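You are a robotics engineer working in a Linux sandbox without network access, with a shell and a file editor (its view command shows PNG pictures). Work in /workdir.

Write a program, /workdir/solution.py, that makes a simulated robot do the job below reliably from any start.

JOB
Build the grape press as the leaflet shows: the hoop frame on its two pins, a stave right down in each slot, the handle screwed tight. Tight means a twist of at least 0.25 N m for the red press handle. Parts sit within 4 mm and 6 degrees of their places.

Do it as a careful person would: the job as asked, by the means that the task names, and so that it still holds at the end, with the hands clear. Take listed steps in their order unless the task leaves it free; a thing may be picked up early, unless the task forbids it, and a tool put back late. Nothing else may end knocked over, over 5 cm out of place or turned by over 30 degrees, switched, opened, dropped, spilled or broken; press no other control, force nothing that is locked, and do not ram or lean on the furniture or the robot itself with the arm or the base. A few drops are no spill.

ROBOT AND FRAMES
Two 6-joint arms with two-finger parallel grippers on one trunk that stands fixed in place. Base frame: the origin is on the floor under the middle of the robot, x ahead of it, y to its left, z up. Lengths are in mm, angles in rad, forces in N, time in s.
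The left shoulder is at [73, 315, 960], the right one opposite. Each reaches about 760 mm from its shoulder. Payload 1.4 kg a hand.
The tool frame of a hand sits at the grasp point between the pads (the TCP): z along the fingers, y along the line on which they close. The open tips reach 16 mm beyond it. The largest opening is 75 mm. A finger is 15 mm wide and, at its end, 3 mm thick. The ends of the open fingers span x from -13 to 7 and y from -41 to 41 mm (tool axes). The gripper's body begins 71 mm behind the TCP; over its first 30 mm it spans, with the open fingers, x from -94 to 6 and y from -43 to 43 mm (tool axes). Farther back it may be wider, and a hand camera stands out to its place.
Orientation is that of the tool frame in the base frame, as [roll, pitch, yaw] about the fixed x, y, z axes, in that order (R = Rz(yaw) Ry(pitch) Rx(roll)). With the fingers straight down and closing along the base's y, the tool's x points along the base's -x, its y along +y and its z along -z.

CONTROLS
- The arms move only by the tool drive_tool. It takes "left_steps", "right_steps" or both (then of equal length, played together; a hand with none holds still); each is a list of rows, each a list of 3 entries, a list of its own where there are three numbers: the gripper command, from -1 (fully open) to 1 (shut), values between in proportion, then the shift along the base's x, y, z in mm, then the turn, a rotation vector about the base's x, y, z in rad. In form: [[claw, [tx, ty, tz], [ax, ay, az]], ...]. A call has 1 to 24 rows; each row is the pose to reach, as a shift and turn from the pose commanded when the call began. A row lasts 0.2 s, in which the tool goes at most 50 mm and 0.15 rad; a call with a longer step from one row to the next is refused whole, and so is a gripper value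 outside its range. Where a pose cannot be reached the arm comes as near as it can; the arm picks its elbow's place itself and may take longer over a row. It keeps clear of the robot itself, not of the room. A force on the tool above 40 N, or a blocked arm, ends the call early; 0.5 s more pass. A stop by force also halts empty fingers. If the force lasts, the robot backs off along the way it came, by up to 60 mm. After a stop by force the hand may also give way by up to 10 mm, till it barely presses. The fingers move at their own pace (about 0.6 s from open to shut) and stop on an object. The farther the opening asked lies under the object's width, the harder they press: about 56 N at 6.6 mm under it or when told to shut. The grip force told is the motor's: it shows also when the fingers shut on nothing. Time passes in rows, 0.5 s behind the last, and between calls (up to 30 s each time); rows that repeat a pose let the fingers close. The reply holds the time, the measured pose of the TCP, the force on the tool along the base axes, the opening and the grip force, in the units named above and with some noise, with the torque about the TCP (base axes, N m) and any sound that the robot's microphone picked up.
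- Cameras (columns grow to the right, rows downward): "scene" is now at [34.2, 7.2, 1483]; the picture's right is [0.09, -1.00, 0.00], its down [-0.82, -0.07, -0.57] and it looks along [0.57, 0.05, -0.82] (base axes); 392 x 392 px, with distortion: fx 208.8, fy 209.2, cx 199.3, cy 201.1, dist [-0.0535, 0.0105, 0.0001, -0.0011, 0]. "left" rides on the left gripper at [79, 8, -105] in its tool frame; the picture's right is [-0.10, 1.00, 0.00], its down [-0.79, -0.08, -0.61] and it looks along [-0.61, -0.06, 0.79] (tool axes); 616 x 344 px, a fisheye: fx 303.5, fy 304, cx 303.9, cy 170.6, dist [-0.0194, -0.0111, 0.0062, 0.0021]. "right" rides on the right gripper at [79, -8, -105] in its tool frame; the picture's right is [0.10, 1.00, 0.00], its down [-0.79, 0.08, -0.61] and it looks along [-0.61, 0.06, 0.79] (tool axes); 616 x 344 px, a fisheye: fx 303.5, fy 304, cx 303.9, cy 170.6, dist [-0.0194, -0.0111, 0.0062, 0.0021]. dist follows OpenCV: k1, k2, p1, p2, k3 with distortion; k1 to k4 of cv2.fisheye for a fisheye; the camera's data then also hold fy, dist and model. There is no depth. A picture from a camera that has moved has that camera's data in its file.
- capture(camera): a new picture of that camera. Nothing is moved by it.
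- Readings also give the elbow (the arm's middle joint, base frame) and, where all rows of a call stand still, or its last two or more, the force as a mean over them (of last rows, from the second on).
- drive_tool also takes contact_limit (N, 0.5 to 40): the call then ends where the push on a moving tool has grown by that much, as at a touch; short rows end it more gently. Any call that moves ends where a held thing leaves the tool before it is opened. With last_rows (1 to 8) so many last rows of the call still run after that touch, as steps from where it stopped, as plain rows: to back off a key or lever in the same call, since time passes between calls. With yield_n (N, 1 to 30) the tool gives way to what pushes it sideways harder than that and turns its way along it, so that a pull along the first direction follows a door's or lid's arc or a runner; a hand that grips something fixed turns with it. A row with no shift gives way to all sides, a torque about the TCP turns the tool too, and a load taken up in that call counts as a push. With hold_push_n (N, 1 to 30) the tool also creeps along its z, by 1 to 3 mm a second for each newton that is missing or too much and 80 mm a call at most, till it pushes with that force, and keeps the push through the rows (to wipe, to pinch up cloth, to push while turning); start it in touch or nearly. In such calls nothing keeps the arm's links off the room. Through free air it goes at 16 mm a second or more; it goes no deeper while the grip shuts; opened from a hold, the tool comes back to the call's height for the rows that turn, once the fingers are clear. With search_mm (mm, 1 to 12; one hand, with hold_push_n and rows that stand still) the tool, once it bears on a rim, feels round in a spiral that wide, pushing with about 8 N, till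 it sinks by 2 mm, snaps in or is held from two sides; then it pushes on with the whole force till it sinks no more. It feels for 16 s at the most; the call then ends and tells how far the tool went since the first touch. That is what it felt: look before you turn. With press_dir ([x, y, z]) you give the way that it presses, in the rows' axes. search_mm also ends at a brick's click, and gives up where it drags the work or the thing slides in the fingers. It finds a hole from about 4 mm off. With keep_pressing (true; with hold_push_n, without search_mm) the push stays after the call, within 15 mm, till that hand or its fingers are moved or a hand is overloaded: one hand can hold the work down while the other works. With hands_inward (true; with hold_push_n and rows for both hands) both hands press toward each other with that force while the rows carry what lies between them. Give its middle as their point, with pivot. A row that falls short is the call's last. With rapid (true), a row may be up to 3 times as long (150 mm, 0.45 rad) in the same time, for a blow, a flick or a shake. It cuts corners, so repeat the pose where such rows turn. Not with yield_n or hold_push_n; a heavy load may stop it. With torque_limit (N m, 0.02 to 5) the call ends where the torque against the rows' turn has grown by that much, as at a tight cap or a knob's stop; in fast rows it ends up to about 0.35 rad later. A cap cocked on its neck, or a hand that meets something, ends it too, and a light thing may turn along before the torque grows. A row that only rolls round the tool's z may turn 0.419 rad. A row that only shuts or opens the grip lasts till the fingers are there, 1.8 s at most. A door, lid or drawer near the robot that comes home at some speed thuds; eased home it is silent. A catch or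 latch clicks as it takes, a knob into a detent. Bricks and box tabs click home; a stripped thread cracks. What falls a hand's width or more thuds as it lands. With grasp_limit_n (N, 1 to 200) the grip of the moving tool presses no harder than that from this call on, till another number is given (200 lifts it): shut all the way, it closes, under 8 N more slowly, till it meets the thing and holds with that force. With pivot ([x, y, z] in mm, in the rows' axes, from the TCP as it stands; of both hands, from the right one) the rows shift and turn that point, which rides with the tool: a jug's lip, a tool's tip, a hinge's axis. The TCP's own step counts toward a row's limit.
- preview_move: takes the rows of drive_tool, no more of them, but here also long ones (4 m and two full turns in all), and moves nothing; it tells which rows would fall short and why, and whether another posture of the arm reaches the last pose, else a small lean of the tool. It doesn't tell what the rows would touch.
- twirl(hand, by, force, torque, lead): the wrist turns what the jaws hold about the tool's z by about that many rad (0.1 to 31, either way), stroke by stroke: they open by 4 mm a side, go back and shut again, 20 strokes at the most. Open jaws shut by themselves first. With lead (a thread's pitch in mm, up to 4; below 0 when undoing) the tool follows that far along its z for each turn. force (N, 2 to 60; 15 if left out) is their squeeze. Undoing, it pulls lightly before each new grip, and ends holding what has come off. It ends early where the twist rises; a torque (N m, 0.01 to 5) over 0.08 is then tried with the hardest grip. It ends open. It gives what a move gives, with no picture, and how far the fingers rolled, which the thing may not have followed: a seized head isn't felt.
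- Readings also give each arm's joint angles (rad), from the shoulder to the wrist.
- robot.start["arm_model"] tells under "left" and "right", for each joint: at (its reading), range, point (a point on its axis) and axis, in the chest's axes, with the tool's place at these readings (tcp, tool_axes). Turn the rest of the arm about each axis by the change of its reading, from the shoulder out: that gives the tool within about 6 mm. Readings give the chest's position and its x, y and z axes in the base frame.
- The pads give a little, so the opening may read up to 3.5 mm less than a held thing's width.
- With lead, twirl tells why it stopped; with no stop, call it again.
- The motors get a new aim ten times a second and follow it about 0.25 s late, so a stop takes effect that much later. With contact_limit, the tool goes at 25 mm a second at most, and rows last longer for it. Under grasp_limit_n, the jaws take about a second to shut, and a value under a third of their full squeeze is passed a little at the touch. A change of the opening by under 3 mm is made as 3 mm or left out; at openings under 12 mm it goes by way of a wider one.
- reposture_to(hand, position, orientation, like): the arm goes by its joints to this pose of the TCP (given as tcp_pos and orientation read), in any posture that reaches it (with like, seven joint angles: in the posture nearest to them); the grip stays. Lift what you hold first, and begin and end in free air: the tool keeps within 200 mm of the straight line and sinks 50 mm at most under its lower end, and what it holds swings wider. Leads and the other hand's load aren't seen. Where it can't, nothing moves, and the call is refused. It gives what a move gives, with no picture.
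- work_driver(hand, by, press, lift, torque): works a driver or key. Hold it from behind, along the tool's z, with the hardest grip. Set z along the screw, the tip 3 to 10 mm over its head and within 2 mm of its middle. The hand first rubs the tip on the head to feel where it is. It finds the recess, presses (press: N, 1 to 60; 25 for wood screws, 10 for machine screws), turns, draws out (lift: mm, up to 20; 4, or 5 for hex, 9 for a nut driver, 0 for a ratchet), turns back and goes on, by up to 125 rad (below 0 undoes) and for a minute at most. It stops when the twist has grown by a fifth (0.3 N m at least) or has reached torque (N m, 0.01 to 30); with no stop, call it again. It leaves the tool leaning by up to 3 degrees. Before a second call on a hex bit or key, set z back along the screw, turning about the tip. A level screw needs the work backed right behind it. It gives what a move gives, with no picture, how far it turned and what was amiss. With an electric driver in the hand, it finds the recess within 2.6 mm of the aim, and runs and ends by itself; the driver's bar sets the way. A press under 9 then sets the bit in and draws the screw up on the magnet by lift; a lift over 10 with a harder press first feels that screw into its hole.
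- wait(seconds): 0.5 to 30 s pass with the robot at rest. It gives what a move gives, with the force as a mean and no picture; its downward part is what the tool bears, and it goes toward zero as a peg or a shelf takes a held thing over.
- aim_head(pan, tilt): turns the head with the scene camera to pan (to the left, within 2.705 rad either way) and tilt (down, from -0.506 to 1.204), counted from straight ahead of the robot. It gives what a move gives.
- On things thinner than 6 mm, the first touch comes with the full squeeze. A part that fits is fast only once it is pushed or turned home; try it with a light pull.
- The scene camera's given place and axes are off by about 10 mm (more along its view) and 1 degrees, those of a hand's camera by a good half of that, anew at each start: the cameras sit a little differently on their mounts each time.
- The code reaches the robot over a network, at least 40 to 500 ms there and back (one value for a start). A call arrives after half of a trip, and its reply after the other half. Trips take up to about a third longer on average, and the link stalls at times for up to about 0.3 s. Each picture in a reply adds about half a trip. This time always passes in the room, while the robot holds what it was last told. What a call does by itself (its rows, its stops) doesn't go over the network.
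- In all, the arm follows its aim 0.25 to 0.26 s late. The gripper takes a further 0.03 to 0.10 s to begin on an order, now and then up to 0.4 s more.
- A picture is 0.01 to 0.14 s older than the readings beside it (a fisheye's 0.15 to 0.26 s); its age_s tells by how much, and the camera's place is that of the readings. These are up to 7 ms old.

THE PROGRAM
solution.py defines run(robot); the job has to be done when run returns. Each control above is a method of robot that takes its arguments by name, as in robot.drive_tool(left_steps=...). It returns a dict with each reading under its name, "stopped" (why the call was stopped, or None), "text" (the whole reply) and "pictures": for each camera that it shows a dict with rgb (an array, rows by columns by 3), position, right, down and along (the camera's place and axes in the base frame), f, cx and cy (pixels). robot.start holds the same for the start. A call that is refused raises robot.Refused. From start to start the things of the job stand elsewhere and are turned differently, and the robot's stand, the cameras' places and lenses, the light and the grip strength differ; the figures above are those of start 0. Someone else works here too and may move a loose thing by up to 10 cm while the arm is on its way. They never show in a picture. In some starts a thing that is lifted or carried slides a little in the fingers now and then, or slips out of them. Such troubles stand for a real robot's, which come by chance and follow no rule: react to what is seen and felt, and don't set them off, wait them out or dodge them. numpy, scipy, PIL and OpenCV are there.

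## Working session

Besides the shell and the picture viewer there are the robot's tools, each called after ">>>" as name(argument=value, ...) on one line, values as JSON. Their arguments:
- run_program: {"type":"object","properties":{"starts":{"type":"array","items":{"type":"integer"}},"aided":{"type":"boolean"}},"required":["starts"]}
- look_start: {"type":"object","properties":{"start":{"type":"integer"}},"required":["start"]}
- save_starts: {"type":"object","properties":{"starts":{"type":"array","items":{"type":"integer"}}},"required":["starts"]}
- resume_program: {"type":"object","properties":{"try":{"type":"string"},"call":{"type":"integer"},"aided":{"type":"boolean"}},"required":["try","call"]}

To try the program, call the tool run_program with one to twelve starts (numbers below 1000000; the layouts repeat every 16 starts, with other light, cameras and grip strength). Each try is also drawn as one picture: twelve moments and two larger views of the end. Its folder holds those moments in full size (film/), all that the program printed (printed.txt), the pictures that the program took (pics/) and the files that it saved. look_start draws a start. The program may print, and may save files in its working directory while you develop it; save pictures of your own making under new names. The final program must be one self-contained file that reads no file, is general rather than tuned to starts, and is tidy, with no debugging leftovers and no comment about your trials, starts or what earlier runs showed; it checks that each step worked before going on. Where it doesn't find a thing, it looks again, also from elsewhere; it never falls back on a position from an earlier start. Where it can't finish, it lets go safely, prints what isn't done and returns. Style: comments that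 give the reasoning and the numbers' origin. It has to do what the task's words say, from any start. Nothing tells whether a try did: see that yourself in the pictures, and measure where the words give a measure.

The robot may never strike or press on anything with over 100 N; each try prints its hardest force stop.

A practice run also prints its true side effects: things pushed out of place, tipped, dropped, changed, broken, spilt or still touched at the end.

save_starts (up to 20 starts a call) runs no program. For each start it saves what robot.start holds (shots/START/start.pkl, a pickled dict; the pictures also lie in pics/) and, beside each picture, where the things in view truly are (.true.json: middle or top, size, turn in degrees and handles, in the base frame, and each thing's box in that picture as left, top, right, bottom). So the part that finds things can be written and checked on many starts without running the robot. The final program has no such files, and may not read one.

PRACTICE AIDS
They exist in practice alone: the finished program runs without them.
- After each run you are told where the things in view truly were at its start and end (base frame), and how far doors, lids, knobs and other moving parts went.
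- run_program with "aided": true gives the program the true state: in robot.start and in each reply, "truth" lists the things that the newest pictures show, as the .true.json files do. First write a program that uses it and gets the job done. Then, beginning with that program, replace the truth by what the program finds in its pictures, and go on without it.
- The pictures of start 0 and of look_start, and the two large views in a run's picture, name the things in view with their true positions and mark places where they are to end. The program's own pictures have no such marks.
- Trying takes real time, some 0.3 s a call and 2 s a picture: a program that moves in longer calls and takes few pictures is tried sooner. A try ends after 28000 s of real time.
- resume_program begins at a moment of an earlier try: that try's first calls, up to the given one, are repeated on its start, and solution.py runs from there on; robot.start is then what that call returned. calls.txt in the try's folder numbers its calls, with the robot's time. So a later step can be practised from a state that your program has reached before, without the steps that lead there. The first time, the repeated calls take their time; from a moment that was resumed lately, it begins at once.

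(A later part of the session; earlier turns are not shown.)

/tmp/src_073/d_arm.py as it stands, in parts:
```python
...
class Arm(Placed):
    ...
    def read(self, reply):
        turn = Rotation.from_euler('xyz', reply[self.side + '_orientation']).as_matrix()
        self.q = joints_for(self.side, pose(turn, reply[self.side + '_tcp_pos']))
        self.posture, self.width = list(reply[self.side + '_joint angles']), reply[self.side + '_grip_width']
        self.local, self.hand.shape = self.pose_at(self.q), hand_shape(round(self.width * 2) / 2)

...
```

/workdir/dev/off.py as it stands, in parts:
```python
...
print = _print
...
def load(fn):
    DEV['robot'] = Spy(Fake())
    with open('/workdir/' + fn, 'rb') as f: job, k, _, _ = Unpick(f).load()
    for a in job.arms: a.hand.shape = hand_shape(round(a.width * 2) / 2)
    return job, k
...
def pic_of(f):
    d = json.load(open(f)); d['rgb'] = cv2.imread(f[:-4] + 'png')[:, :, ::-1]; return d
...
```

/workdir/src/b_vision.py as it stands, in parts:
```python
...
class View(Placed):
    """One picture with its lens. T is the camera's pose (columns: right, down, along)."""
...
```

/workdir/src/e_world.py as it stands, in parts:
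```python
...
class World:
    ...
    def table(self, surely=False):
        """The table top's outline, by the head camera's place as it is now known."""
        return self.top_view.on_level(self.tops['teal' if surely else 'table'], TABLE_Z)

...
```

>>> run_program(starts=[240,241,242,243,244,245,246,247,248,249,250,251])

```text
start 240: the program ran to its end; ended at 2415 s after 978 calls; force stops 0; side effects: none; picture: runs/076_start240/film.png
truly, at the start (base frame, mm): grape press base middle [635.0, 61.0, 830.0], turned -88.0 degrees; steel strainer middle [707.0, -171.0, 751.0], turned -100.0 degrees; round pressing board middle [751.0, -352.0, 755.0], turned 110.0 degrees; pressing block middle [510.0, -376.0, 749.0], turned 18.0 degrees; pressing block middle [412.0, 48.0, 749.0], turned -118.0 degrees; pressing block middle [496.0, -135.0, 749.0], turned 86.0 degrees; brass thrust collar middle [557.0, -173.0, 751.0], turned 102.0 degrees; slotted hoop frame middle [629.0, 327.0, 782.0], turned -104.0 degrees; oak stave middle [435.0, 449.0, 802.0], turned -93.0 degrees; oak stave middle [432.0, 407.0, 802.0], turned -93.0 degrees; oak stave middle [430.0, 365.0, 802.0], turned -93.0 degrees; oak stave middle [428.0, 323.0, 802.0], turned -93.0 degrees; oak stave middle [425.0, 281.0, 802.0], turned -93.0 degrees; oak stave middle [423.0, 239.0, 802.0], turned -93.0 degrees; oak stave middle [487.0, 446.0, 802.0], turned -93.0 degrees; oak stave middle [484.0, 404.0, 802.0], turned -93.0 degrees
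truly, at the end (base frame, mm): grape press base middle [488.0, 44.0, 830.0], turned -85.0 degrees; steel strainer middle [497.0, 45.0, 785.0], turned -85.0 degrees; round pressing board middle [497.0, 45.0, 811.0], turned 142.0 degrees; pressing block middle [497.0, 44.0, 853.0], turned 6.0 degrees; pressing block middle [498.0, 47.0, 871.0], turned -84.0 degrees; pressing block middle [500.0, 47.0, 835.0], turned 95.0 degrees; brass thrust collar middle [557.0, -173.0, 751.0], turned 102.0 degrees; slotted hoop frame middle [429.0, 621.0, 820.0], turned -110.0 degrees; oak stave middle [435.0, 449.0, 802.0], turned -93.0 degrees; oak stave middle [432.0, 407.0, 802.0], turned -93.0 degrees; oak stave middle [430.0, 365.0, 802.0], turned -93.0 degrees; oak stave middle [428.0, 323.0, 802.0], turned -93.0 degrees; oak stave middle [425.0, 281.0, 802.0], turned -93.0 degrees; oak stave middle [423.0, 239.0, 802.0], turned -93.0 degrees; oak stave middle [487.0, 446.0, 802.0], turned -93.0 degrees; oak stave middle [484.0, 404.0, 802.0], turned -93.0 degrees
board: stopped in row 7 (right hand): the held thing left the tool; the commanded pose is now the measured one
board: stopped in row 5 (right hand): the held thing left the tool; the commanded pose is now the measured one
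frame: stopped in row 7 (left hand): the held thing left the tool; the commanded pose is now the measured one
frame: not to be found: frame
frame: not to be found: frame
frame: not to be found: frame
frame: not to be found: frame
frame: not to be found: frame
frame: not to be found: frame
frame: not to be found: frame
tep, arguments): job.withdraw(); raise RuntimeError('gave up ' + name)
                                                               ^^^^^^^^^^^^^^^^^^^^^^^^^^^^^^^^^^^^^
RuntimeError: gave up frame

start 241: the program ran to its end; ended at 1529 s after 793 calls; force stops 0; side effects: none; picture: runs/076_start241/film.png
truly, at the start (base frame, mm): grape press base middle [658.0, 88.0, 830.0], turned -86.0 degrees; steel strainer middle [754.0, -110.0, 751.0], turned -83.0 degrees; round pressing board middle [732.0, -276.0, 755.0], turned -52.0 degrees; pressing block middle [621.0, -101.0, 749.0], turned -72.0 degrees; pressing block middle [521.0, -101.0, 749.0], turned -100.0 degrees; pressing block middle [456.0, -93.0, 749.0], turned 81.0 degrees; brass thrust collar middle [569.0, -322.0, 751.0], turned -170.0 degrees; slotted hoop frame middle [694.0, 389.0, 782.0], turned -69.0 degrees; oak stave middle [468.0, 490.0, 802.0], turned -86.0 degrees; oak stave middle [471.0, 448.0, 802.0], turned -86.0 degrees; oak stave middle [474.0, 406.0, 802.0], turned -86.0 degrees; oak stave middle [477.0, 364.0, 802.0], turned -86.0 degrees; oak stave middle [480.0, 322.0, 802.0], turned -86.0 degrees; oak stave middle [483.0, 280.0, 802.0], turned -86.0 degrees; oak stave middle [519.0, 493.0, 802.0], turned -86.0 degrees; oak stave middle [523.0, 452.0, 802.0], turned -86.0 degrees
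truly, at the end (base frame, mm): grape press base middle [532.0, 102.0, 830.0], turned -87.0 degrees; steel strainer middle [542.0, 102.0, 785.0], turned -69.0 degrees; round pressing board middle [542.0, 103.0, 811.0], turned -13.0 degrees; pressing block middle [543.0, 102.0, 871.0], turned -89.0 degrees; pressing block middle [544.0, 102.0, 835.0], turned 94.0 degrees; pressing block middle [542.0, 103.0, 853.0], turned -178.0 degrees; brass thrust collar middle [543.0, 103.0, 891.0], turned -123.0 degrees; slotted hoop frame middle [543.0, 103.0, 816.0], turned -87.0 degrees; oak stave middle [546.0, 36.0, 832.0], turned -177.0 degrees; oak stave middle [603.0, 72.0, 832.0], turned -117.0 degrees; oak stave middle [600.0, 140.0, 832.0], turned -57.0 degrees; oak stave middle [573.0, 163.0, 832.0], turned 153.0 degrees; oak stave middle [483.0, 134.0, 832.0], turned -117.0 degrees; oak stave middle [486.0, 67.0, 832.0], turned -57.0 degrees; oak stave middle [580.0, 46.0, 832.0], turned -147.0 degrees; oak stave middle [611.0, 106.0, 832.0], turned -87.0 degrees
The press is built.

start 242: the program ran to its end; ended at 1441 s after 731 calls; force stops 0; side effects: none; picture: runs/076_start242/film.png
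truly, at the start (base frame, mm): grape press base middle [494.0, 52.0, 830.0], turned -96.0 degrees; steel strainer middle [563.0, -190.0, 751.0], turned -117.0 degrees; round pressing board middle [544.0, -385.0, 755.0], turned 178.0 degrees; pressing block middle [306.0, 70.0, 749.0], turned -83.0 degrees; pressing block middle [443.0, -150.0, 749.0], turned -101.0 degrees; pressing block middle [308.0, -155.0, 749.0], turned -89.0 degrees; brass thrust collar middle [406.0, -384.0, 751.0], turned -57.0 degrees; slotted hoop frame middle [544.0, 310.0, 782.0], turned -98.0 degrees; oak stave middle [340.0, 461.0, 802.0], turned -92.0 degrees; oak stave middle [338.0, 419.0, 802.0], turned -92.0 degrees; oak stave middle [337.0, 377.0, 802.0], turned -92.0 degrees; oak stave middle [335.0, 335.0, 802.0], turned -92.0 degrees; oak stave middle [334.0, 293.0, 802.0], turned -92.0 degrees; oak stave middle [332.0, 251.0, 802.0], turned -92.0 degrees; oak stave middle [392.0, 459.0, 802.0], turned -92.0 degrees; oak stave middle [390.0, 417.0, 802.0], turned -92.0 degrees
truly, at the end (base frame, mm): grape press base middle [421.0, 40.0, 830.0], turned -95.0 degrees; steel strainer middle [430.0, 39.0, 785.0], turned -96.0 degrees; round pressing board middle [431.0, 39.0, 811.0], turned -132.0 degrees; pressing block middle [433.0, 40.0, 871.0], turned -94.0 degrees; pressing block middle [431.0, 38.0, 835.0], turned -95.0 degrees; pressing block middle [433.0, 38.0, 853.0], turned -5.0 degrees; brass thrust collar middle [431.0, 39.0, 891.0], turned -1.0 degrees; slotted hoop frame middle [432.0, 39.0, 816.0], turned 85.0 degrees; oak stave middle [427.0, -28.0, 832.0], turned 175.0 degrees; oak stave middle [488.0, 1.0, 832.0], turned -125.0 degrees; oak stave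 middle [494.0, 68.0, 832.0], turned 115.0 degrees; oak stave middle [438.0, 107.0, 832.0], turned 175.0 degrees; oak stave middle [376.0, 78.0, 832.0], turned -125.0 degrees; oak stave middle [371.0, 10.0, 832.0], turned -65.0 degrees; oak stave middle [461.0, -22.0, 832.0], turned -155.0 degrees; oak stave middle [500.0, 34.0, 832.0], turned -95.0 degrees
stave 6: stopped in row 5 (left hand): the held thing left the tool; the commanded pose is now the measured one
The press is built.

start 243: the program ran to its end; ended at 1486 s after 775 calls; force stops 0; side effects: none; picture: runs/076_start243/film.png
truly, at the start (base frame, mm): grape press base middle [573.0, 50.0, 830.0], turned -92.0 degrees; steel strainer middle [632.0, -168.0, 751.0], turned -90.0 degrees; round pressing board middle [674.0, -317.0, 755.0], turned -89.0 degrees; pressing block middle [736.0, -188.0, 749.0], turned -96.0 degrees; pressing block middle [544.0, -409.0, 749.0], turned -111.0 degrees; pressing block middle [455.0, -247.0, 749.0], turned -3.0 degrees; brass thrust collar middle [522.0, -111.0, 751.0], turned -147.0 degrees; slotted hoop frame middle [664.0, 348.0, 782.0], turned -75.0 degrees; oak stave middle [413.0, 473.0, 802.0], turned -85.0 degrees; oak stave middle [417.0, 431.0, 802.0], turned -85.0 degrees; oak stave middle [420.0, 390.0, 802.0], turned -85.0 degrees; oak stave middle [424.0, 348.0, 802.0], turned -85.0 degrees; oak stave middle [427.0, 306.0, 802.0], turned -85.0 degrees; oak stave middle [431.0, 264.0, 802.0], turned -85.0 degrees; oak stave middle [465.0, 478.0, 802.0], turned -85.0 degrees; oak stave middle [469.0, 436.0, 802.0], turned -85.0 degrees
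truly, at the end (base frame, mm): grape press base middle [481.0, 53.0, 830.0], turned -92.0 degrees; round pressing board middle [491.0, 52.0, 811.0], turned -53.0 degrees; pressing block middle [491.0, 51.0, 871.0], turned -93.0 degrees; pressing block middle [492.0, 52.0, 853.0], turned 176.0 degrees; pressing block middle [492.0, 52.0, 835.0], turned 85.0 degrees; brass thrust collar middle [492.0, 52.0, 891.0], turned -127.0 degrees; slotted hoop frame middle [492.0, 53.0, 816.0], turned 88.0 degrees; oak stave middle [489.0, -15.0, 832.0], turned 178.0 degrees; oak stave middle [549.0, 17.0, 832.0], turned -122.0 degrees; oak stave middle [552.0, 84.0, 832.0], turned -62.0 degrees; oak stave middle [494.0, 121.0, 832.0], turned 178.0 degrees; oak stave middle [435.0, 89.0, 832.0], turned -122.0 degrees; oak stave middle [432.0, 21.0, 832.0], turned -62.0 degrees; oak stave middle [524.0, -7.0, 832.0], turned -152.0 degrees; oak stave middle [560.0, 50.0, 832.0], turned -92.0 degrees; oak stave middle [528.0, 111.0, 832.0], turned 148.0 degrees
The press is built.

start 244: the program ran to its end; ended at 1258 s after 647 calls; force stops 0; side effects: none; picture: runs/076_start244/film.png
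truly, at the start (base frame, mm): grape press base middle [486.0, 107.0, 830.0], turned -86.0 degrees; steel strainer middle [620.0, -127.0, 751.0], turned -91.0 degrees; round pressing board middle [624.0, -309.0, 755.0], turned -78.0 degrees; pressing block middle [452.0, -318.0, 749.0], turned -40.0 degrees; pressing block middle [426.0, -90.0, 749.0], turned -104.0 degrees; pressing block middle [343.0, -77.0, 749.0], turned -91.0 degrees; brass thrust collar middle [427.0, -196.0, 751.0], turned 65.0 degrees; slotted hoop frame middle [503.0, 393.0, 782.0], turned -92.0 degrees; oak stave middle [321.0, 510.0, 802.0], turned -90.0 degrees; oak stave middle [321.0, 468.0, 802.0], turned -90.0 degrees; oak stave middle [321.0, 426.0, 802.0], turned -90.0 degrees; oak stave middle [321.0, 384.0, 802.0], turned -90.0 degrees; oak stave middle [321.0, 342.0, 802.0], turned -90.0 degrees; oak stave middle [321.0, 300.0, 802.0], turned -90.0 degrees; oak stave middle [373.0, 510.0, 802.0], turned -90.0 degrees; oak stave middle [373.0, 468.0, 802.0], turned -90.0 degrees
truly, at the end (base frame, mm): grape press base middle [407.0, 88.0, 830.0], turned -85.0 degrees; steel strainer middle [417.0, 89.0, 785.0], turned -65.0 degrees; round pressing board middle [417.0, 88.0, 811.0], turned -29.0 degrees; pressing block middle [419.0, 90.0, 871.0], turned 98.0 degrees; pressing block middle [417.0, 89.0, 835.0], turned -85.0 degrees; pressing block middle [418.0, 90.0, 853.0], turned 6.0 degrees; brass thrust collar middle [417.0, 89.0, 891.0], turned 97.0 degrees; slotted hoop frame middle [418.0, 89.0, 816.0], turned -84.0 degrees; oak stave middle [425.0, 22.0, 832.0], turned -174.0 degrees; oak stave middle [480.0, 61.0, 832.0], turned -114.0 degrees; oak stave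 middle [473.0, 129.0, 832.0], turned 126.0 degrees; oak stave middle [411.0, 157.0, 832.0], turned -174.0 degrees; oak stave middle [356.0, 117.0, 832.0], turned -113.0 degrees; oak stave middle [363.0, 49.0, 832.0], turned -54.0 degrees; oak stave middle [458.0, 34.0, 832.0], turned -144.0 degrees; oak stave middle [485.0, 96.0, 832.0], turned -85.0 degrees
The press is built.

start 245: the program ran to its end; ended at 1540 s after 805 calls; force stops 0; side effects: none; picture: runs/076_start245/film.png
truly, at the start (base frame, mm): grape press base middle [570.0, 1.0, 830.0], turned -180.0 degrees; steel strainer middle [619.0, -247.0, 751.0], turned 168.0 degrees; round pressing board middle [706.0, -440.0, 755.0], turned 52.0 degrees; pressing block middle [517.0, -194.0, 749.0], turned -92.0 degrees; pressing block middle [452.0, -208.0, 749.0], turned -85.0 degrees; pressing block middle [367.0, -199.0, 749.0], turned -76.0 degrees; brass thrust collar middle [408.0, -81.0, 751.0], turned 113.0 degrees; slotted hoop frame middle [604.0, 275.0, 782.0], turned -79.0 degrees; oak stave middle [417.0, 380.0, 802.0], turned -91.0 degrees; oak stave middle [417.0, 338.0, 802.0], turned -91.0 degrees; oak stave middle [417.0, 296.0, 802.0], turned -91.0 degrees; oak stave middle [416.0, 254.0, 802.0], turned -91.0 degrees; oak stave middle [416.0, 212.0, 802.0], turned -91.0 degrees; oak stave middle [415.0, 170.0, 802.0], turned -91.0 degrees; oak stave middle [469.0, 380.0, 802.0], turned -91.0 degrees; oak stave middle [469.0, 338.0, 802.0], turned -91.0 degrees
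truly, at the end (base frame, mm): grape press base middle [442.0, -3.0, 830.0], turned 177.0 degrees; round pressing board middle [440.0, -13.0, 811.0], turned 95.0 degrees; pressing block middle [440.0, -13.0, 871.0], turned 176.0 degrees; pressing block middle [440.0, -12.0, 835.0], turned 177.0 degrees; pressing block middle [440.0, -12.0, 853.0], turned -93.0 degrees; brass thrust collar middle [440.0, -13.0, 891.0], turned 117.0 degrees; slotted hoop frame middle [441.0, -13.0, 816.0], turned -3.0 degrees; oak stave middle [373.0, -9.0, 832.0], turned -93.0 degrees; oak stave middle [404.0, -69.0, 832.0], turned 147.0 degrees; oak stave middle [472.0, -73.0, 832.0], turned -153.0 degrees; oak stave middle [509.0, -17.0, 832.0], turned -93.0 degrees; oak stave middle [479.0, 44.0, 832.0], turned -33.0 degrees; oak stave middle [411.0, 48.0, 832.0], turned -153.0 degrees; oak stave middle [381.0, -43.0, 832.0], turned 117.0 degrees; oak stave middle [437.0, -80.0, 832.0], turned 176.0 degrees; oak stave middle [498.0, -50.0, 832.0], turned -124.0 degrees
The press is built.

start 246: the program ran to its end; ended at 1551 s after 723 calls; force stops 0; side effects: none; picture: runs/076_start246/film.png
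truly, at the start (base frame, mm): grape press base middle [479.0, 3.0, 830.0], turned -87.0 degrees; steel strainer middle [622.0, -216.0, 751.0], turned -93.0 degrees; round pressing board middle [600.0, -350.0, 755.0], turned -90.0 degrees; pressing block middle [745.0, -374.0, 749.0], turned 125.0 degrees; pressing block middle [382.0, -182.0, 749.0], turned -94.0 degrees; pressing block middle [448.0, -310.0, 749.0], turned -82.0 degrees; brass thrust collar middle [515.0, -209.0, 751.0], turned 67.0 degrees; slotted hoop frame middle [566.0, 287.0, 782.0], turned -96.0 degrees; oak stave middle [371.0, 402.0, 802.0], turned -90.0 degrees; oak stave middle [371.0, 360.0, 802.0], turned -90.0 degrees; oak stave middle [371.0, 318.0, 802.0], turned -90.0 degrees; oak stave middle [371.0, 276.0, 802.0], turned -90.0 degrees; oak stave middle [371.0, 234.0, 802.0], turned -90.0 degrees; oak stave middle [371.0, 192.0, 802.0], turned -90.0 degrees; oak stave middle [423.0, 402.0, 802.0], turned -90.0 degrees; oak stave middle [423.0, 360.0, 802.0], turned -90.0 degrees
truly, at the end (base frame, mm): grape press base middle [454.0, 5.0, 830.0], turned -88.0 degrees; steel strainer middle [463.0, 6.0, 785.0], turned -79.0 degrees; round pressing board middle [464.0, 6.0, 811.0], turned -55.0 degrees; pressing block middle [466.0, 6.0, 871.0], turned -87.0 degrees; pressing block middle [465.0, 7.0, 835.0], turned -88.0 degrees; pressing block middle [464.0, 6.0, 853.0], turned 2.0 degrees; brass thrust collar middle [464.0, 7.0, 891.0], turned 95.0 degrees; slotted hoop frame middle [465.0, 6.0, 816.0], turned -88.0 degrees; oak stave middle [467.0, -62.0, 832.0], turned -178.0 degrees; oak stave middle [524.0, -26.0, 832.0], turned -118.0 degrees; oak stave middle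 [522.0, 42.0, 832.0], turned 122.0 degrees; oak stave middle [462.0, 74.0, 832.0], turned -178.0 degrees; oak stave middle [404.0, 38.0, 832.0], turned -118.0 degrees; oak stave middle [407.0, -30.0, 832.0], turned -58.0 degrees; oak stave middle [500.0, -52.0, 832.0], turned -148.0 degrees; oak stave middle [532.0, 9.0, 832.0], turned -88.0 degrees
The press is built.

start 247: the program ran to its end; ended at 1431 s after 667 calls; force stops 0; side effects: none; picture: runs/076_start247/film.png
truly, at the start (base frame, mm): grape press base middle [408.0, 57.0, 830.0], turned -88.0 degrees; steel strainer middle [536.0, -158.0, 751.0], turned 174.0 degrees; round pressing board middle [484.0, -389.0, 755.0], turned 129.0 degrees; pressing block middle [418.0, -136.0, 749.0], turned -83.0 degrees; pressing block middle [342.0, -186.0, 749.0], turned -107.0 degrees; pressing block middle [258.0, -170.0, 749.0], turned 64.0 degrees; brass thrust collar middle [456.0, -264.0, 751.0], turned -69.0 degrees; slotted hoop frame middle [490.0, 339.0, 782.0], turned -97.0 degrees; oak stave middle [263.0, 443.0, 802.0], turned -81.0 degrees; oak stave middle [269.0, 402.0, 802.0], turned -81.0 degrees; oak stave middle [276.0, 360.0, 802.0], turned -81.0 degrees; oak stave middle [282.0, 319.0, 802.0], turned -81.0 degrees; oak stave middle [288.0, 277.0, 802.0], turned -81.0 degrees; oak stave middle [295.0, 236.0, 802.0], turned -81.0 degrees; oak stave middle [315.0, 451.0, 802.0], turned -81.0 degrees; oak stave middle [321.0, 410.0, 802.0], turned -81.0 degrees
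truly, at the end (base frame, mm): grape press base middle [408.0, 57.0, 830.0], turned -89.0 degrees; steel strainer middle [418.0, 57.0, 785.0], turned -169.0 degrees; round pressing board middle [418.0, 57.0, 811.0], turned -172.0 degrees; pressing block middle [419.0, 57.0, 835.0], turned -87.0 degrees; pressing block middle [420.0, 59.0, 853.0], turned -175.0 degrees; pressing block middle [418.0, 59.0, 871.0], turned 93.0 degrees; brass thrust collar middle [418.0, 58.0, 891.0], turned -32.0 degrees; slotted hoop frame middle [419.0, 58.0, 816.0], turned 91.0 degrees; oak stave middle [420.0, -10.0, 832.0], turned -179.0 degrees; oak stave middle [478.0, 25.0, 832.0], turned -119.0 degrees; oak stave middle [477.0, 93.0, 832.0], turned -59.0 degrees; oak stave middle [417.0, 126.0, 832.0], turned -179.0 degrees; oak stave middle [359.0, 91.0, 832.0], turned -119.0 degrees; oak stave middle [361.0, 23.0, 832.0], turned -59.0 degrees; oak stave middle [454.0, 0.0, 832.0], turned -149.0 degrees; oak stave middle [487.0, 60.0, 832.0], turned -89.0 degrees
The press is built.

start 248: the program ran to its end; ended at 1652 s after 769 calls; force stops 0; side effects: none; picture: runs/076_start248/film.png
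truly, at the start (base frame, mm): grape press base middle [584.0, 41.0, 830.0], turned -92.0 degrees; steel strainer middle [594.0, -207.0, 751.0], turned -77.0 degrees; round pressing board middle [620.0, -389.0, 755.0], turned -74.0 degrees; pressing block middle [441.0, -275.0, 749.0], turned -46.0 degrees; pressing block middle [453.0, -162.0, 749.0], turned -115.0 degrees; pressing block middle [384.0, -103.0, 749.0], turned -92.0 degrees; brass thrust collar middle [489.0, -405.0, 751.0], turned 98.0 degrees; slotted hoop frame middle [588.0, 312.0, 782.0], turned -87.0 degrees; oak stave middle [371.0, 436.0, 802.0], turned -86.0 degrees; oak stave middle [374.0, 394.0, 802.0], turned -86.0 degrees; oak stave middle [377.0, 352.0, 802.0], turned -86.0 degrees; oak stave middle [380.0, 310.0, 802.0], turned -86.0 degrees; oak stave middle [384.0, 268.0, 802.0], turned -86.0 degrees; oak stave middle [387.0, 226.0, 802.0], turned -86.0 degrees; oak stave middle [423.0, 440.0, 802.0], turned -86.0 degrees; oak stave middle [426.0, 398.0, 802.0], turned -86.0 degrees
truly, at the end (base frame, mm): grape press base middle [468.0, 24.0, 830.0], turned -89.0 degrees; steel strainer middle [478.0, 24.0, 785.0], turned -38.0 degrees; round pressing board middle [478.0, 24.0, 811.0], turned -8.0 degrees; pressing block middle [478.0, 25.0, 853.0], turned 2.0 degrees; pressing block middle [478.0, 25.0, 835.0], turned -88.0 degrees; pressing block middle [480.0, 25.0, 871.0], turned -89.0 degrees; brass thrust collar middle [478.0, 24.0, 891.0], turned 158.0 degrees; slotted hoop frame middle [479.0, 25.0, 816.0], turned 91.0 degrees; oak stave middle [480.0, -43.0, 832.0], turned -179.0 degrees; oak stave middle [539.0, -8.0, 832.0], turned -119.0 degrees; oak stave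 middle [537.0, 60.0, 832.0], turned 121.0 degrees; oak stave middle [477.0, 93.0, 832.0], turned -179.0 degrees; oak stave middle [419.0, 57.0, 832.0], turned -119.0 degrees; oak stave middle [421.0, -10.0, 832.0], turned -59.0 degrees; oak stave middle [514.0, -33.0, 832.0], turned -149.0 degrees; oak stave middle [546.0, 26.0, 832.0], turned -89.0 degrees
block 3: stopped in row 16 (right hand): the held thing left the tool; the commanded pose is now the measured one
The press is built.

start 249: the program ran to its end; ended at 25 s after 9 calls; force stops 0; side effects: none; picture: runs/076_start249/film.png
truly, at the start (base frame, mm): grape press base middle [409.0, -409.0, 830.0], turned -135.0 degrees; steel strainer middle [376.0, -654.0, 751.0], turned 42.0 degrees; round pressing board middle [282.0, -786.0, 755.0], turned 148.0 degrees; pressing block middle [252.0, -551.0, 749.0], turned 120.0 degrees; pressing block middle [122.0, -516.0, 749.0], turned 8.0 degrees; pressing block middle [253.0, -324.0, 749.0], turned -141.0 degrees; brass thrust collar middle [183.0, -636.0, 751.0], turned -36.0 degrees; slotted hoop frame middle [642.0, -267.0, 782.0], turned -152.0 degrees; oak stave middle [588.0, -17.0, 802.0], turned -132.0 degrees; oak stave middle [560.0, -49.0, 802.0], turned -132.0 degrees; oak stave middle [532.0, -80.0, 802.0], turned -132.0 degrees; oak stave middle [504.0, -111.0, 802.0], turned -132.0 degrees; oak stave middle [476.0, -142.0, 802.0], turned -132.0 degrees; oak stave middle [448.0, -174.0, 802.0], turned -132.0 degrees; oak stave middle [627.0, -52.0, 802.0], turned -132.0 degrees; oak stave middle [599.0, -83.0, 802.0], turned -132.0 degrees
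truly, at the end (base frame, mm): grape press base middle [409.0, -409.0, 830.0], turned -135.0 degrees; steel strainer middle [376.0, -654.0, 751.0], turned 42.0 degrees; round pressing board middle [282.0, -786.0, 755.0], turned 148.0 degrees; pressing block middle [252.0, -551.0, 749.0], turned 120.0 degrees; pressing block middle [122.0, -516.0, 749.0], turned 8.0 degrees; pressing block middle [253.0, -324.0, 749.0], turned -141.0 degrees; brass thrust collar middle [183.0, -636.0, 751.0], turned -36.0 degrees; slotted hoop frame middle [642.0, -267.0, 782.0], turned -152.0 degrees; oak stave middle [588.0, -17.0, 802.0], turned -132.0 degrees; oak stave middle [560.0, -49.0, 802.0], turned -132.0 degrees; oak stave middle [532.0, -80.0, 802.0], turned -132.0 degrees; oak stave middle [504.0, -111.0, 802.0], turned -132.0 degrees; oak stave middle [476.0, -142.0, 802.0], turned -132.0 degrees; oak stave middle [448.0, -174.0, 802.0], turned -132.0 degrees; oak stave middle [627.0, -52.0, 802.0], turned -132.0 degrees; oak stave middle [599.0, -83.0, 802.0], turned -132.0 degrees
ne 115, in _clip
    return um.clip(a, min, max, out=out, **kwargs)
           ~~~~~~~^^^^^^^^^^^^^^^^^^^^^^^^^^^^^^^^
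ValueError: operands could not be broadcast together with shapes (0,) (3,) (3,)

start 250: the program ran to its end; ended at 1447 s after 746 calls; force stops 0; side effects: none; picture: runs/076_start250/film.png
truly, at the start (base frame, mm): grape press base middle [527.0, -7.0, 830.0], turned -96.0 degrees; steel strainer middle [620.0, -208.0, 751.0], turned -97.0 degrees; round pressing board middle [702.0, -409.0, 755.0], turned -30.0 degrees; pressing block middle [499.0, -209.0, 749.0], turned -93.0 degrees; pressing block middle [434.0, -223.0, 749.0], turned -90.0 degrees; pressing block middle [350.0, -171.0, 749.0], turned 88.0 degrees; brass thrust collar middle [543.0, -335.0, 751.0], turned -169.0 degrees; slotted hoop frame middle [606.0, 295.0, 782.0], turned -95.0 degrees; oak stave middle [408.0, 384.0, 802.0], turned -90.0 degrees; oak stave middle [408.0, 342.0, 802.0], turned -90.0 degrees; oak stave middle [407.0, 300.0, 802.0], turned -90.0 degrees; oak stave middle [407.0, 258.0, 802.0], turned -90.0 degrees; oak stave middle [407.0, 216.0, 802.0], turned -90.0 degrees; oak stave middle [407.0, 174.0, 802.0], turned -90.0 degrees; oak stave middle [460.0, 384.0, 802.0], turned -90.0 degrees; oak stave middle [460.0, 342.0, 802.0], turned -90.0 degrees
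truly, at the end (base frame, mm): grape press base middle [446.0, 5.0, 830.0], turned -97.0 degrees; steel strainer middle [455.0, 4.0, 785.0], turned -77.0 degrees; round pressing board middle [455.0, 4.0, 811.0], turned 19.0 degrees; pressing block middle [457.0, 2.0, 853.0], turned 174.0 degrees; pressing block middle [457.0, 2.0, 871.0], turned -98.0 degrees; pressing block middle [456.0, 3.0, 835.0], turned 83.0 degrees; brass thrust collar middle [456.0, 3.0, 891.0], turned -129.0 degrees; slotted hoop frame middle [456.0, 4.0, 816.0], turned -97.0 degrees; oak stave middle [448.0, -63.0, 832.0], turned 172.0 degrees; oak stave middle [510.0, -37.0, 832.0], turned -127.0 degrees; oak stave middle [519.0, 30.0, 832.0], turned -67.0 degrees; oak stave middle [498.0, 59.0, 832.0], turned -37.0 degrees; oak stave middle [403.0, 46.0, 832.0], turned -127.0 degrees; oak stave middle [394.0, -22.0, 832.0], turned -67.0 degrees; oak stave middle [483.0, -58.0, 832.0], turned -157.0 degrees; oak stave middle [524.0, -4.0, 832.0], turned -97.0 degrees
strainer: stopped in row 5 (right hand): the held thing left the tool; the commanded pose is now the measured one
The press is built.

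start 251: the program ran to its end; ended at 1876 s after 792 calls; force stops 0; side effects: none; picture: runs/076_start251/film.png
truly, at the start (base frame, mm): grape press base middle [586.0, -104.0, 830.0], turned -98.0 degrees; steel strainer middle [670.0, -305.0, 751.0], turned -90.0 degrees; round pressing board middle [757.0, -455.0, 755.0], turned 54.0 degrees; pressing block middle [554.0, -309.0, 749.0], turned -83.0 degrees; pressing block middle [498.0, -295.0, 749.0], turned -90.0 degrees; pressing block middle [420.0, -299.0, 749.0], turned 100.0 degrees; brass thrust collar middle [622.0, -464.0, 751.0], turned -73.0 degrees; slotted hoop frame middle [655.0, 157.0, 782.0], turned -95.0 degrees; oak stave middle [461.0, 312.0, 802.0], turned -93.0 degrees; oak stave middle [458.0, 270.0, 802.0], turned -93.0 degrees; oak stave middle [456.0, 228.0, 802.0], turned -93.0 degrees; oak stave middle [454.0, 186.0, 802.0], turned -93.0 degrees; oak stave middle [452.0, 144.0, 802.0], turned -93.0 degrees; oak stave middle [450.0, 102.0, 802.0], turned -93.0 degrees; oak stave middle [512.0, 309.0, 802.0], turned -93.0 degrees; oak stave middle [510.0, 267.0, 802.0], turned -93.0 degrees
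truly, at the end (base frame, mm): grape press base middle [477.0, -62.0, 830.0], turned -104.0 degrees; steel strainer middle [487.0, -65.0, 785.0], turned -65.0 degrees; round pressing board middle [487.0, -65.0, 811.0], turned 57.0 degrees; pressing block middle [489.0, -66.0, 871.0], turned 76.0 degrees; pressing block middle [487.0, -64.0, 835.0], turned -105.0 degrees; pressing block middle [488.0, -65.0, 853.0], turned 166.0 degrees; brass thrust collar middle [489.0, -64.0, 891.0], turned -24.0 degrees; slotted hoop frame middle [488.0, -64.0, 816.0], turned -104.0 degrees; oak stave middle [506.0, -129.0, 832.0], turned -165.0 degrees; oak stave middle [553.0, -81.0, 832.0], turned -104.0 degrees; oak stave middle [471.0, -130.0, 832.0], turned -14.0 degrees; oak stave middle [535.0, -15.0, 832.0], turned -44.0 degrees; oak stave middle [439.0, -16.0, 832.0], turned -134.0 degrees; oak stave middle [422.0, -82.0, 832.0], turned -74.0 degrees; oak stave middle [536.0, -112.0, 832.0], turned -134.0 degrees; oak stave middle [553.0, -46.0, 832.0], turned -74.0 degrees
The press is built.
```

```bash
cd /workdir; cut -c1-170 runs/076_start249/log.txt; python - <<'E'
import cv2,numpy as np,glob
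a=cv2.imread(sorted(glob.glob('runs/076_start249/pics/*scene.png'))[1]); b=cv2.imread(sorted(glob.glob('runs/074_start233/pics/*scene.png'))[1]); c=cv2.imread(sorted(glob.glob('runs/076_start240/pics/*scene.png'))[-1])
cv2.imwrite('dev/m.png',np.hstack([a,b,cv2.resize(c[120:290,40:210],(392,392),interpolation=cv2.INTER_CUBIC)]))
E
ls runs/076_start249/pics
```

```text
   0.0 c0 ===== 0 survey
  13.2 c6   locate base False [0. 0.] -> [0. 0.] yaw 0
  13.2 c6   locate rack False [0. 0.] -> [0. 0.] yaw 0
  13.2 c6   locate frame False [0. 0.] -> [0. 0.] yaw 0
  13.2 c6   locate board False [0. 0.] -> [0. 0.] yaw 0
  13.2 c6   locate strainer False [0. 0.] -> [0. 0.] yaw 0
  13.2 c6   locate block False [0. 0.] -> [0. 0.] yaw 0
  13.2 c6   locate block False [0. 0.] -> [0. 0.] yaw 0
  13.2 c6   locate block False [0. 0.] -> [0. 0.] yaw 0
  13.2 c6   locate collar False [0. 0.] -> [0. 0.] yaw 0
  13.2 c6   locate handle False [0. 0.] -> [0. 0.] yaw 0
  13.2 c6 Traceback (most recent call last):
  File "solution.py", line 2758, in dev_run
    if not job.attempt(name, step, arguments): job.withdraw(); raise RuntimeError('gave up ' + name)
           ~~~~~~~~~~~^^^^^^^^^^^^^^^^^^^^^^^
  File "solution.py", line 2593, in attempt
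    step(*arguments)
    ~~~~^^^^^^^^^^^^
  File "solution.py", line 2264, in survey
    self.search()
    ~~~~~~~~~~~^^
  File "solution.py", line 2141, in search
    for _ in itertools.islice(self.inspect(arm, target, (400.0, 330.0, 470.0)), 1):
             ~~~~~~~~~~~~~~~~^^^^^^^^^^^^^^^^^^^^^^^^^^^^^^^^^^^^^^^^^^^^^^^^^^^^^
  File "solution.py", line 1760, in inspect
    for T in self.viewpoints(arm, target, distances):
             ~~~~~~~~~~~~~~~^^^^^^^^^^^^^^^^^^^^^^^^
  File "solution.py", line 1752, in viewpoints
    and room.gap(T, OPEN) >= room.AMPLE):
        ~~~~~~~~^^^^^^^^^
  File "solution.py", line 1461, in gap
    return min(self.gap_around(P, radii), np.min(off_trunk(P) - radii), self.gap_around(forearm, np.full(9, 50.0)))
               ~~~~~~~~~~~~~~~^^^^^^^^^^
  File "solution.py", line 1466, in gap_around
    apart = np.linalg.norm(self.middles - np.clip(self.middles, low, high), axis=1) - self.radii
                                          ~~~~~~~^^^^^^^^^^^^^^^^^^^^^^^^^
    return _wrapfunc(a, 'clip', a_min, a_max, out=out, **kwargs)
    return bound(*args, **kwds)
    return um.clip(a, min, max, out=out, **kwargs)
           ~~~~~~~^^^^^^^^^^^^^^^^^^^^^^^^^^^^^^^^
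ValueError: operands could not be broadcast together with shapes (0,) (3,) (3,) 

  13.2 c6 ===== FAIL
000_left.json
000_left.png
000_right.json
000_right.png
000_scene.json
000_scene.png
008_scene.json
008_scene.png
009_left.json
009_left.png
011_right.json
011_right.png
012_scene.json
012_scene.png
```

View /workdir/dev/m.png

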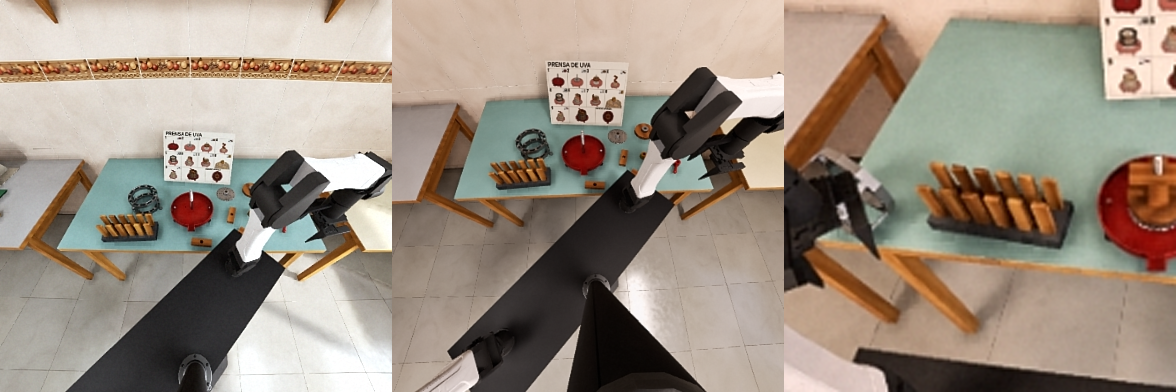

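```bash
cd /workdir; sed -n '/    def stuff_maps/,/    def project/p' src/b_vision.py; sed -n '/^def find/,$p' src/b_vision.py; cat > /tmp/t7.py <<'E'
exec(open('/workdir/dev/off.py').read())
v=View(pic_of('/workdir/runs/076_start249/pics/008_scene.json')); print(v.teal.tolist())
c=v.colour[4::6,4::6].reshape(-1,3); c=c[c[:,2]>70]; print(np.percentile(c[:,0],[0.5,1,2,3,5,8,12,20]).round(2).tolist())
for p in ((180,110),(215,160),(245,300),(60,30),(330,330),(130,300),(200,30),(320,60)): print(p,v.colour[p].round(2).tolist())
ims=[v.rgb[:,:,::-1]]+[cv2.cvtColor((v.stuff[k]*255).astype(np.uint8),cv2.COLOR_GRAY2BGR) for k in ('table','teal','red','wood','iron')]
cv2.imwrite('/workdir/dev/m.png',np.vstack([np.hstack(ims[:3]),np.hstack(ims[3:])]))
job,_=load('runs/076_start249/fail.pkl'); print(job.world.table().round().tolist())
E
python /tmp/t7.py
```

```text
    def stuff_maps(self):
        """For each material, how much each pixel looks like it (0 to 1).

        Against the table, the two log ratios rise by about (0.6, 0.55) on wood, (1.4, 0) on red paint,
        (0.4, 1) on brass and (0.3, 0.1) on bare steel; the dark parts are less than half as bright."""
        bright = self.colour[..., 2] / self.teal[2]
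        # Sunlight bleaches the top: where it is 1.5 times as bright, its first ratio is 0.15 higher.
        warm = self.colour[..., 0] - self.teal[0] - 0.15 * ramp(bright, 1.0, 1.5)
        yellow = self.colour[..., 1] - self.teal[1]
        red = ramp(warm - yellow, 0.35, 0.75) * ramp(warm, 0.4, 0.8)
        wood = ramp(warm + yellow, 0.4, 0.75) * ramp(yellow, 0.12, 0.3) * (1 - red)
        plain = (1 - red) * (1 - wood)
        grey = ramp(warm, 0.08, 0.22)
        maps = {'red': red, 'wood': wood, 'brass': wood * ramp(yellow - warm, -0.3, 0.1),
                'steel': grey * plain * ramp(bright, 0.15, 0.35) * ramp(bright, 1.4, 1.1),
                'iron': np.maximum(ramp(bright, 0.55, 0.35), ramp(warm, 0.04, 0.14) * ramp(bright, 1.0, 0.75)) * plain,
                'black': ramp(bright, 0.7, 0.4) * plain, 'table': (1 - grey) * ramp(bright, 0.3, 0.5),
                'teal': ramp(self.colour[..., 0] - self.teal[0], 0.14, 0.06) * ramp(bright, 0.3, 0.5)}
        return {name: m.astype(np.float32) for name, m in maps.items()}

    def lens(self, X):
        """Pixels of points given in the camera's own axes."""
        k = self.dist
        if self.fisheye:
            r = np.hypot(X[..., 0], X[..., 1]) + 1e-9
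            t = np.minimum(np.arctan2(r, X[..., 2]), 1.5)
            t2 = t * t
            xy = X[..., :2] * (t * (1 + t2 * (k[0] + t2 * (k[1] + t2 * (k[2] + t2 * k[3])))) / r)[..., None]
        else:
            z = np.maximum(X[..., 2], 1.0)
            a, b = X[..., 0] / z, X[..., 1] / z
            r2 = a * a + b * b
            g = 1 + r2 * (k[0] + r2 * (k[1] + r2 * k[4]))
            xy = np.stack([a * g + 2 * k[2] * a * b + k[3] * (r2 + 2 * a * a),
                           b * g + k[2] * (r2 + 2 * b * b) + 2 * k[3] * a * b], -1)
        return xy * self.focal + self.centre

    def project(self, P):
def find_edges(view, uv, normal, reach):
    """The three best edges within reach px across each point: their pixels and weights."""
    steps = np.arange(-reach - 1, reach + 1.01, 0.5)
    at = uv[:, None] + steps[:, None] * normal[:, None]
    along = np.stack([normal[:, 1], -normal[:, 0]], -1)[:, None]
    s = sum(view.edge_strength(at + k * along, normal[:, None]) for k in (-1.0, 0.0, 1.0)) / 3.0
    before, here, after = s[:, :-2], s[:, 1:-1], s[:, 2:]
    peak = np.where((here > before) & (here >= after) & (here > 1.5), here, 0.0)
    best = np.argsort(-peak, 1)[:, :3]
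    before, here, after, peak = (np.take_along_axis(a, best, 1) for a in (before, here, after, peak))
    offset = steps[1:-1][best] + np.clip(0.25 * (after - before) / np.maximum(2 * here - before - after, 1e-6), -0.3, 0.3)
    weight = peak ** 2 / (peak ** 2 + 25.0) * np.sqrt(peak / (peak[:, :1] + 1e-6))
    return uv[:, None] + offset[..., None] * normal[:, None], weight


def fit(view, bodies, screens, covariance, reach):
    """Sets the first body's step so that the bodies' edges lie on the picture's; returns the covariance that remains.

    Each edge point weighs the edges near it by strength and closeness, in a window that narrows from
    reach px to about one."""
    anchor, prior = bodies[0], np.linalg.inv(covariance)
    A = prior
    for window in ([reach] if reach > 3.5 else []) + [3.0, 2.0]:
        sights = [visible_edges(view, body, screens) for body in bodies]
        owner = np.concatenate([np.full(len(points), k) for k, (points, _) in enumerate(sights)])
        points, tangents = (np.concatenate([sight[k] @ body.T[:3, :3].T + (1 - k) * (body.at - anchor.at)
                                            for body, sight in zip(bodies, sights)]) @ anchor.T[:3, :3] for k in (0, 1))
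        matched = np.zeros(len(points), bool)
        if len(points):
            uv, normal = image_normals(view, anchor.T, points, tangents)
            found, weight = find_edges(view, uv, normal, window)
            for sigma in np.geomspace(0.55 * window, max(0.6, 0.22 * window), 5):
                uv, J = pixel_slopes(view, apply(anchor.T, points), normal, anchor.at)
                gaps = np.sum((found - uv[:, None]) * normal[:, None], -1)
                w = weight * np.exp(-0.5 * (gaps / sigma) ** 2)
                gap = np.sum(w * gaps, 1) / (w.sum(1) + 1e-9)
                # Neighbouring points err alike: each counts as good to 1.2 px only, and less where there are many.
                trust = w.sum(1) / (w.sum(1) + 0.15) / 1.2 ** 2 / (1.0 + len(points) / 150.0)
                A = prior + J.T @ (J * trust[:, None])
                anchor.step = anchor.step + np.linalg.solve(A, J.T @ (trust * gap) - prior @ anchor.step)
            matched = np.max(weight * (np.abs(gaps) < 1.0), 1) > 0.25
        for k, body in enumerate(bodies):
            body.seen = int(np.sum(owner == k))
            body.match = np.sum(matched[owner == k]) / max(body.seen, 1)
    return np.linalg.inv(A)


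def track(view, bodies, screens, covariance):
    """Fits a rigid group, with a search first if its doubt spans more than a few pixels.
    Returns the share of its edge points that match, and the covariance that remains."""
    P, tangents = bodies[0].shape.edges_from(apply(inv(bodies[0].T), view.at))
    uv, normal = image_normals(view, bodies[0].T, P, tangents)
    J = pixel_slopes(view, apply(bodies[0].T, P), normal, bodies[0].at)[1][view.inside(uv)]
    blur = np.sqrt(np.sum((J @ covariance) * J) / max(len(J), 1))
    if blur > 2.5:
        search(view, bodies, screens, covariance)
    remaining = fit(view, bodies, screens, covariance, min(2.0 + 2.0 * blur, 6.0))
    return sum(body.match * body.seen for body in bodies) / max(sum(body.seen for body in bodies), 1), remaining


def find(view, shape, screens, middle, radius, top, cell=4.0):
    """Likely poses, with scores up to 1, for a shape that stands within radius of the middle and on the top (a polygon).

    Seen on its levels, the picture shows its material over its footprint and the table around that."""
    size = np.abs(shape.box[:, :2]).max() * 1.2 + 18.0
    k, n = int(size / cell), int((radius + size) / cell)
    X, Y = np.meshgrid(middle[0] + cell * np.arange(-n, n + 1), middle[1] + cell * np.arange(-n, n + 1))
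    covered = np.zeros(view.rgb.shape[:2], np.uint8)
    for screen in screens:
        for polygon in screen.outline(view):
            cv2.fillConvexPoly(covered, polygon, 1)
    free = 1.0 - cv2.dilate(covered, np.ones((3, 3))).astype(np.float32)
    layers = np.dstack([free, view.stuff[shape.stuff], 1.0 - view.stuff['table']])
    pixels = [view.project(np.dstack([X, Y, np.full(X.shape, TABLE_Z + z)])) for z in shape.levels]
    levels = np.min([lookup(layers, uv) * view.inside(uv)[..., None] for uv in pixels], 0)
    sight, own, strange = (np.ascontiguousarray(levels[..., 0] * layer) for layer in (1.0, levels[..., 1], levels[..., 2]))
    wrong = own if shape.crowded else (2 * own + strange) / 3
    patch = np.stack(np.meshgrid(*[cell * np.arange(-k, k + 1)] * 2, [shape.levels[0]]), -1).reshape(-1, 3)
    allowed = (np.hypot(X - middle[0], Y - middle[1]) <= radius) & (depth_in(top, np.dstack([X, Y])) > 5.0)
    scores = []
    for yaw in shape.turns:
        outside = shape.distance(patch @ rot_z(yaw)).reshape(2 * k + 1, 2 * k + 1)
        inner, ring = (mask.astype(np.float32) / mask.sum() for mask in (outside < 0.0, (outside > 4.0) & (outside < 14.0)))
        seen, good, ring_seen, bad = (cv2.filter2D(layer, -1, mask) for layer, mask in
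                                      ((sight, inner), (own, inner), (sight, ring), (wrong, ring)))
        scores.append((good / (0.8 * seen + 0.2) - bad / (0.8 * ring_seen + 0.2)) * (allowed & (seen > 0.35)))
    score, turn = np.max(scores, 0), np.argmax(scores, 0)
    likely = []
    while len(likely) < 3 and score.max() > max(0.15, 0.6 * likely[0][0] if likely else 0.0):
        i = np.unravel_index(np.argmax(score), score.shape)
        likely.append((float(score[i]), upright(X[i], Y[i], TABLE_Z, shape.turns[turn[i]])))
        score[np.hypot(X - X[i], Y - Y[i]) < 22.0] = 0.0
    return likely
[-0.2312159538269043, 0.013672351837158203, 164.7873992919922]
[-0.26, -0.25, -0.24, -0.23, -0.22, -0.1, -0.01, 0.0]
(180, 110) [-0.23000000417232513, 0.019999999552965164, 164.8300018310547]
(215, 160) [-0.25, 0.019999999552965164, 146.9600067138672]
(245, 300) [-0.1899999976158142, -0.0, 201.11000061035156]
(60, 30) [0.07000000029802322, 0.09000000357627869, 216.74000549316406]
(330, 330) [0.0, 0.019999999552965164, 225.00999450683594]
(130, 300) [0.029999999329447746, 0.03999999910593033, 223.05999755859375]
(200, 30) [0.009999999776482582, -0.009999999776482582, 178.25]
(320, 60) [0.019999999552965164, 0.05000000074505806, 158.77000427246094]
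[[-489.0, -508.0, 740.0], [-503.0, -388.0, 740.0], [-136.0, -24.0, 740.0], [-121.0, -41.0, 740.0], [-85.0, -109.0, 740.0], [-84.0, -116.0, 740.0], [-84.0, -150.0, 740.0], [-85.0, -459.0, 740.0], [-227.0, -619.0, 740.0], [-241.0, -632.0, 740.0]]
```

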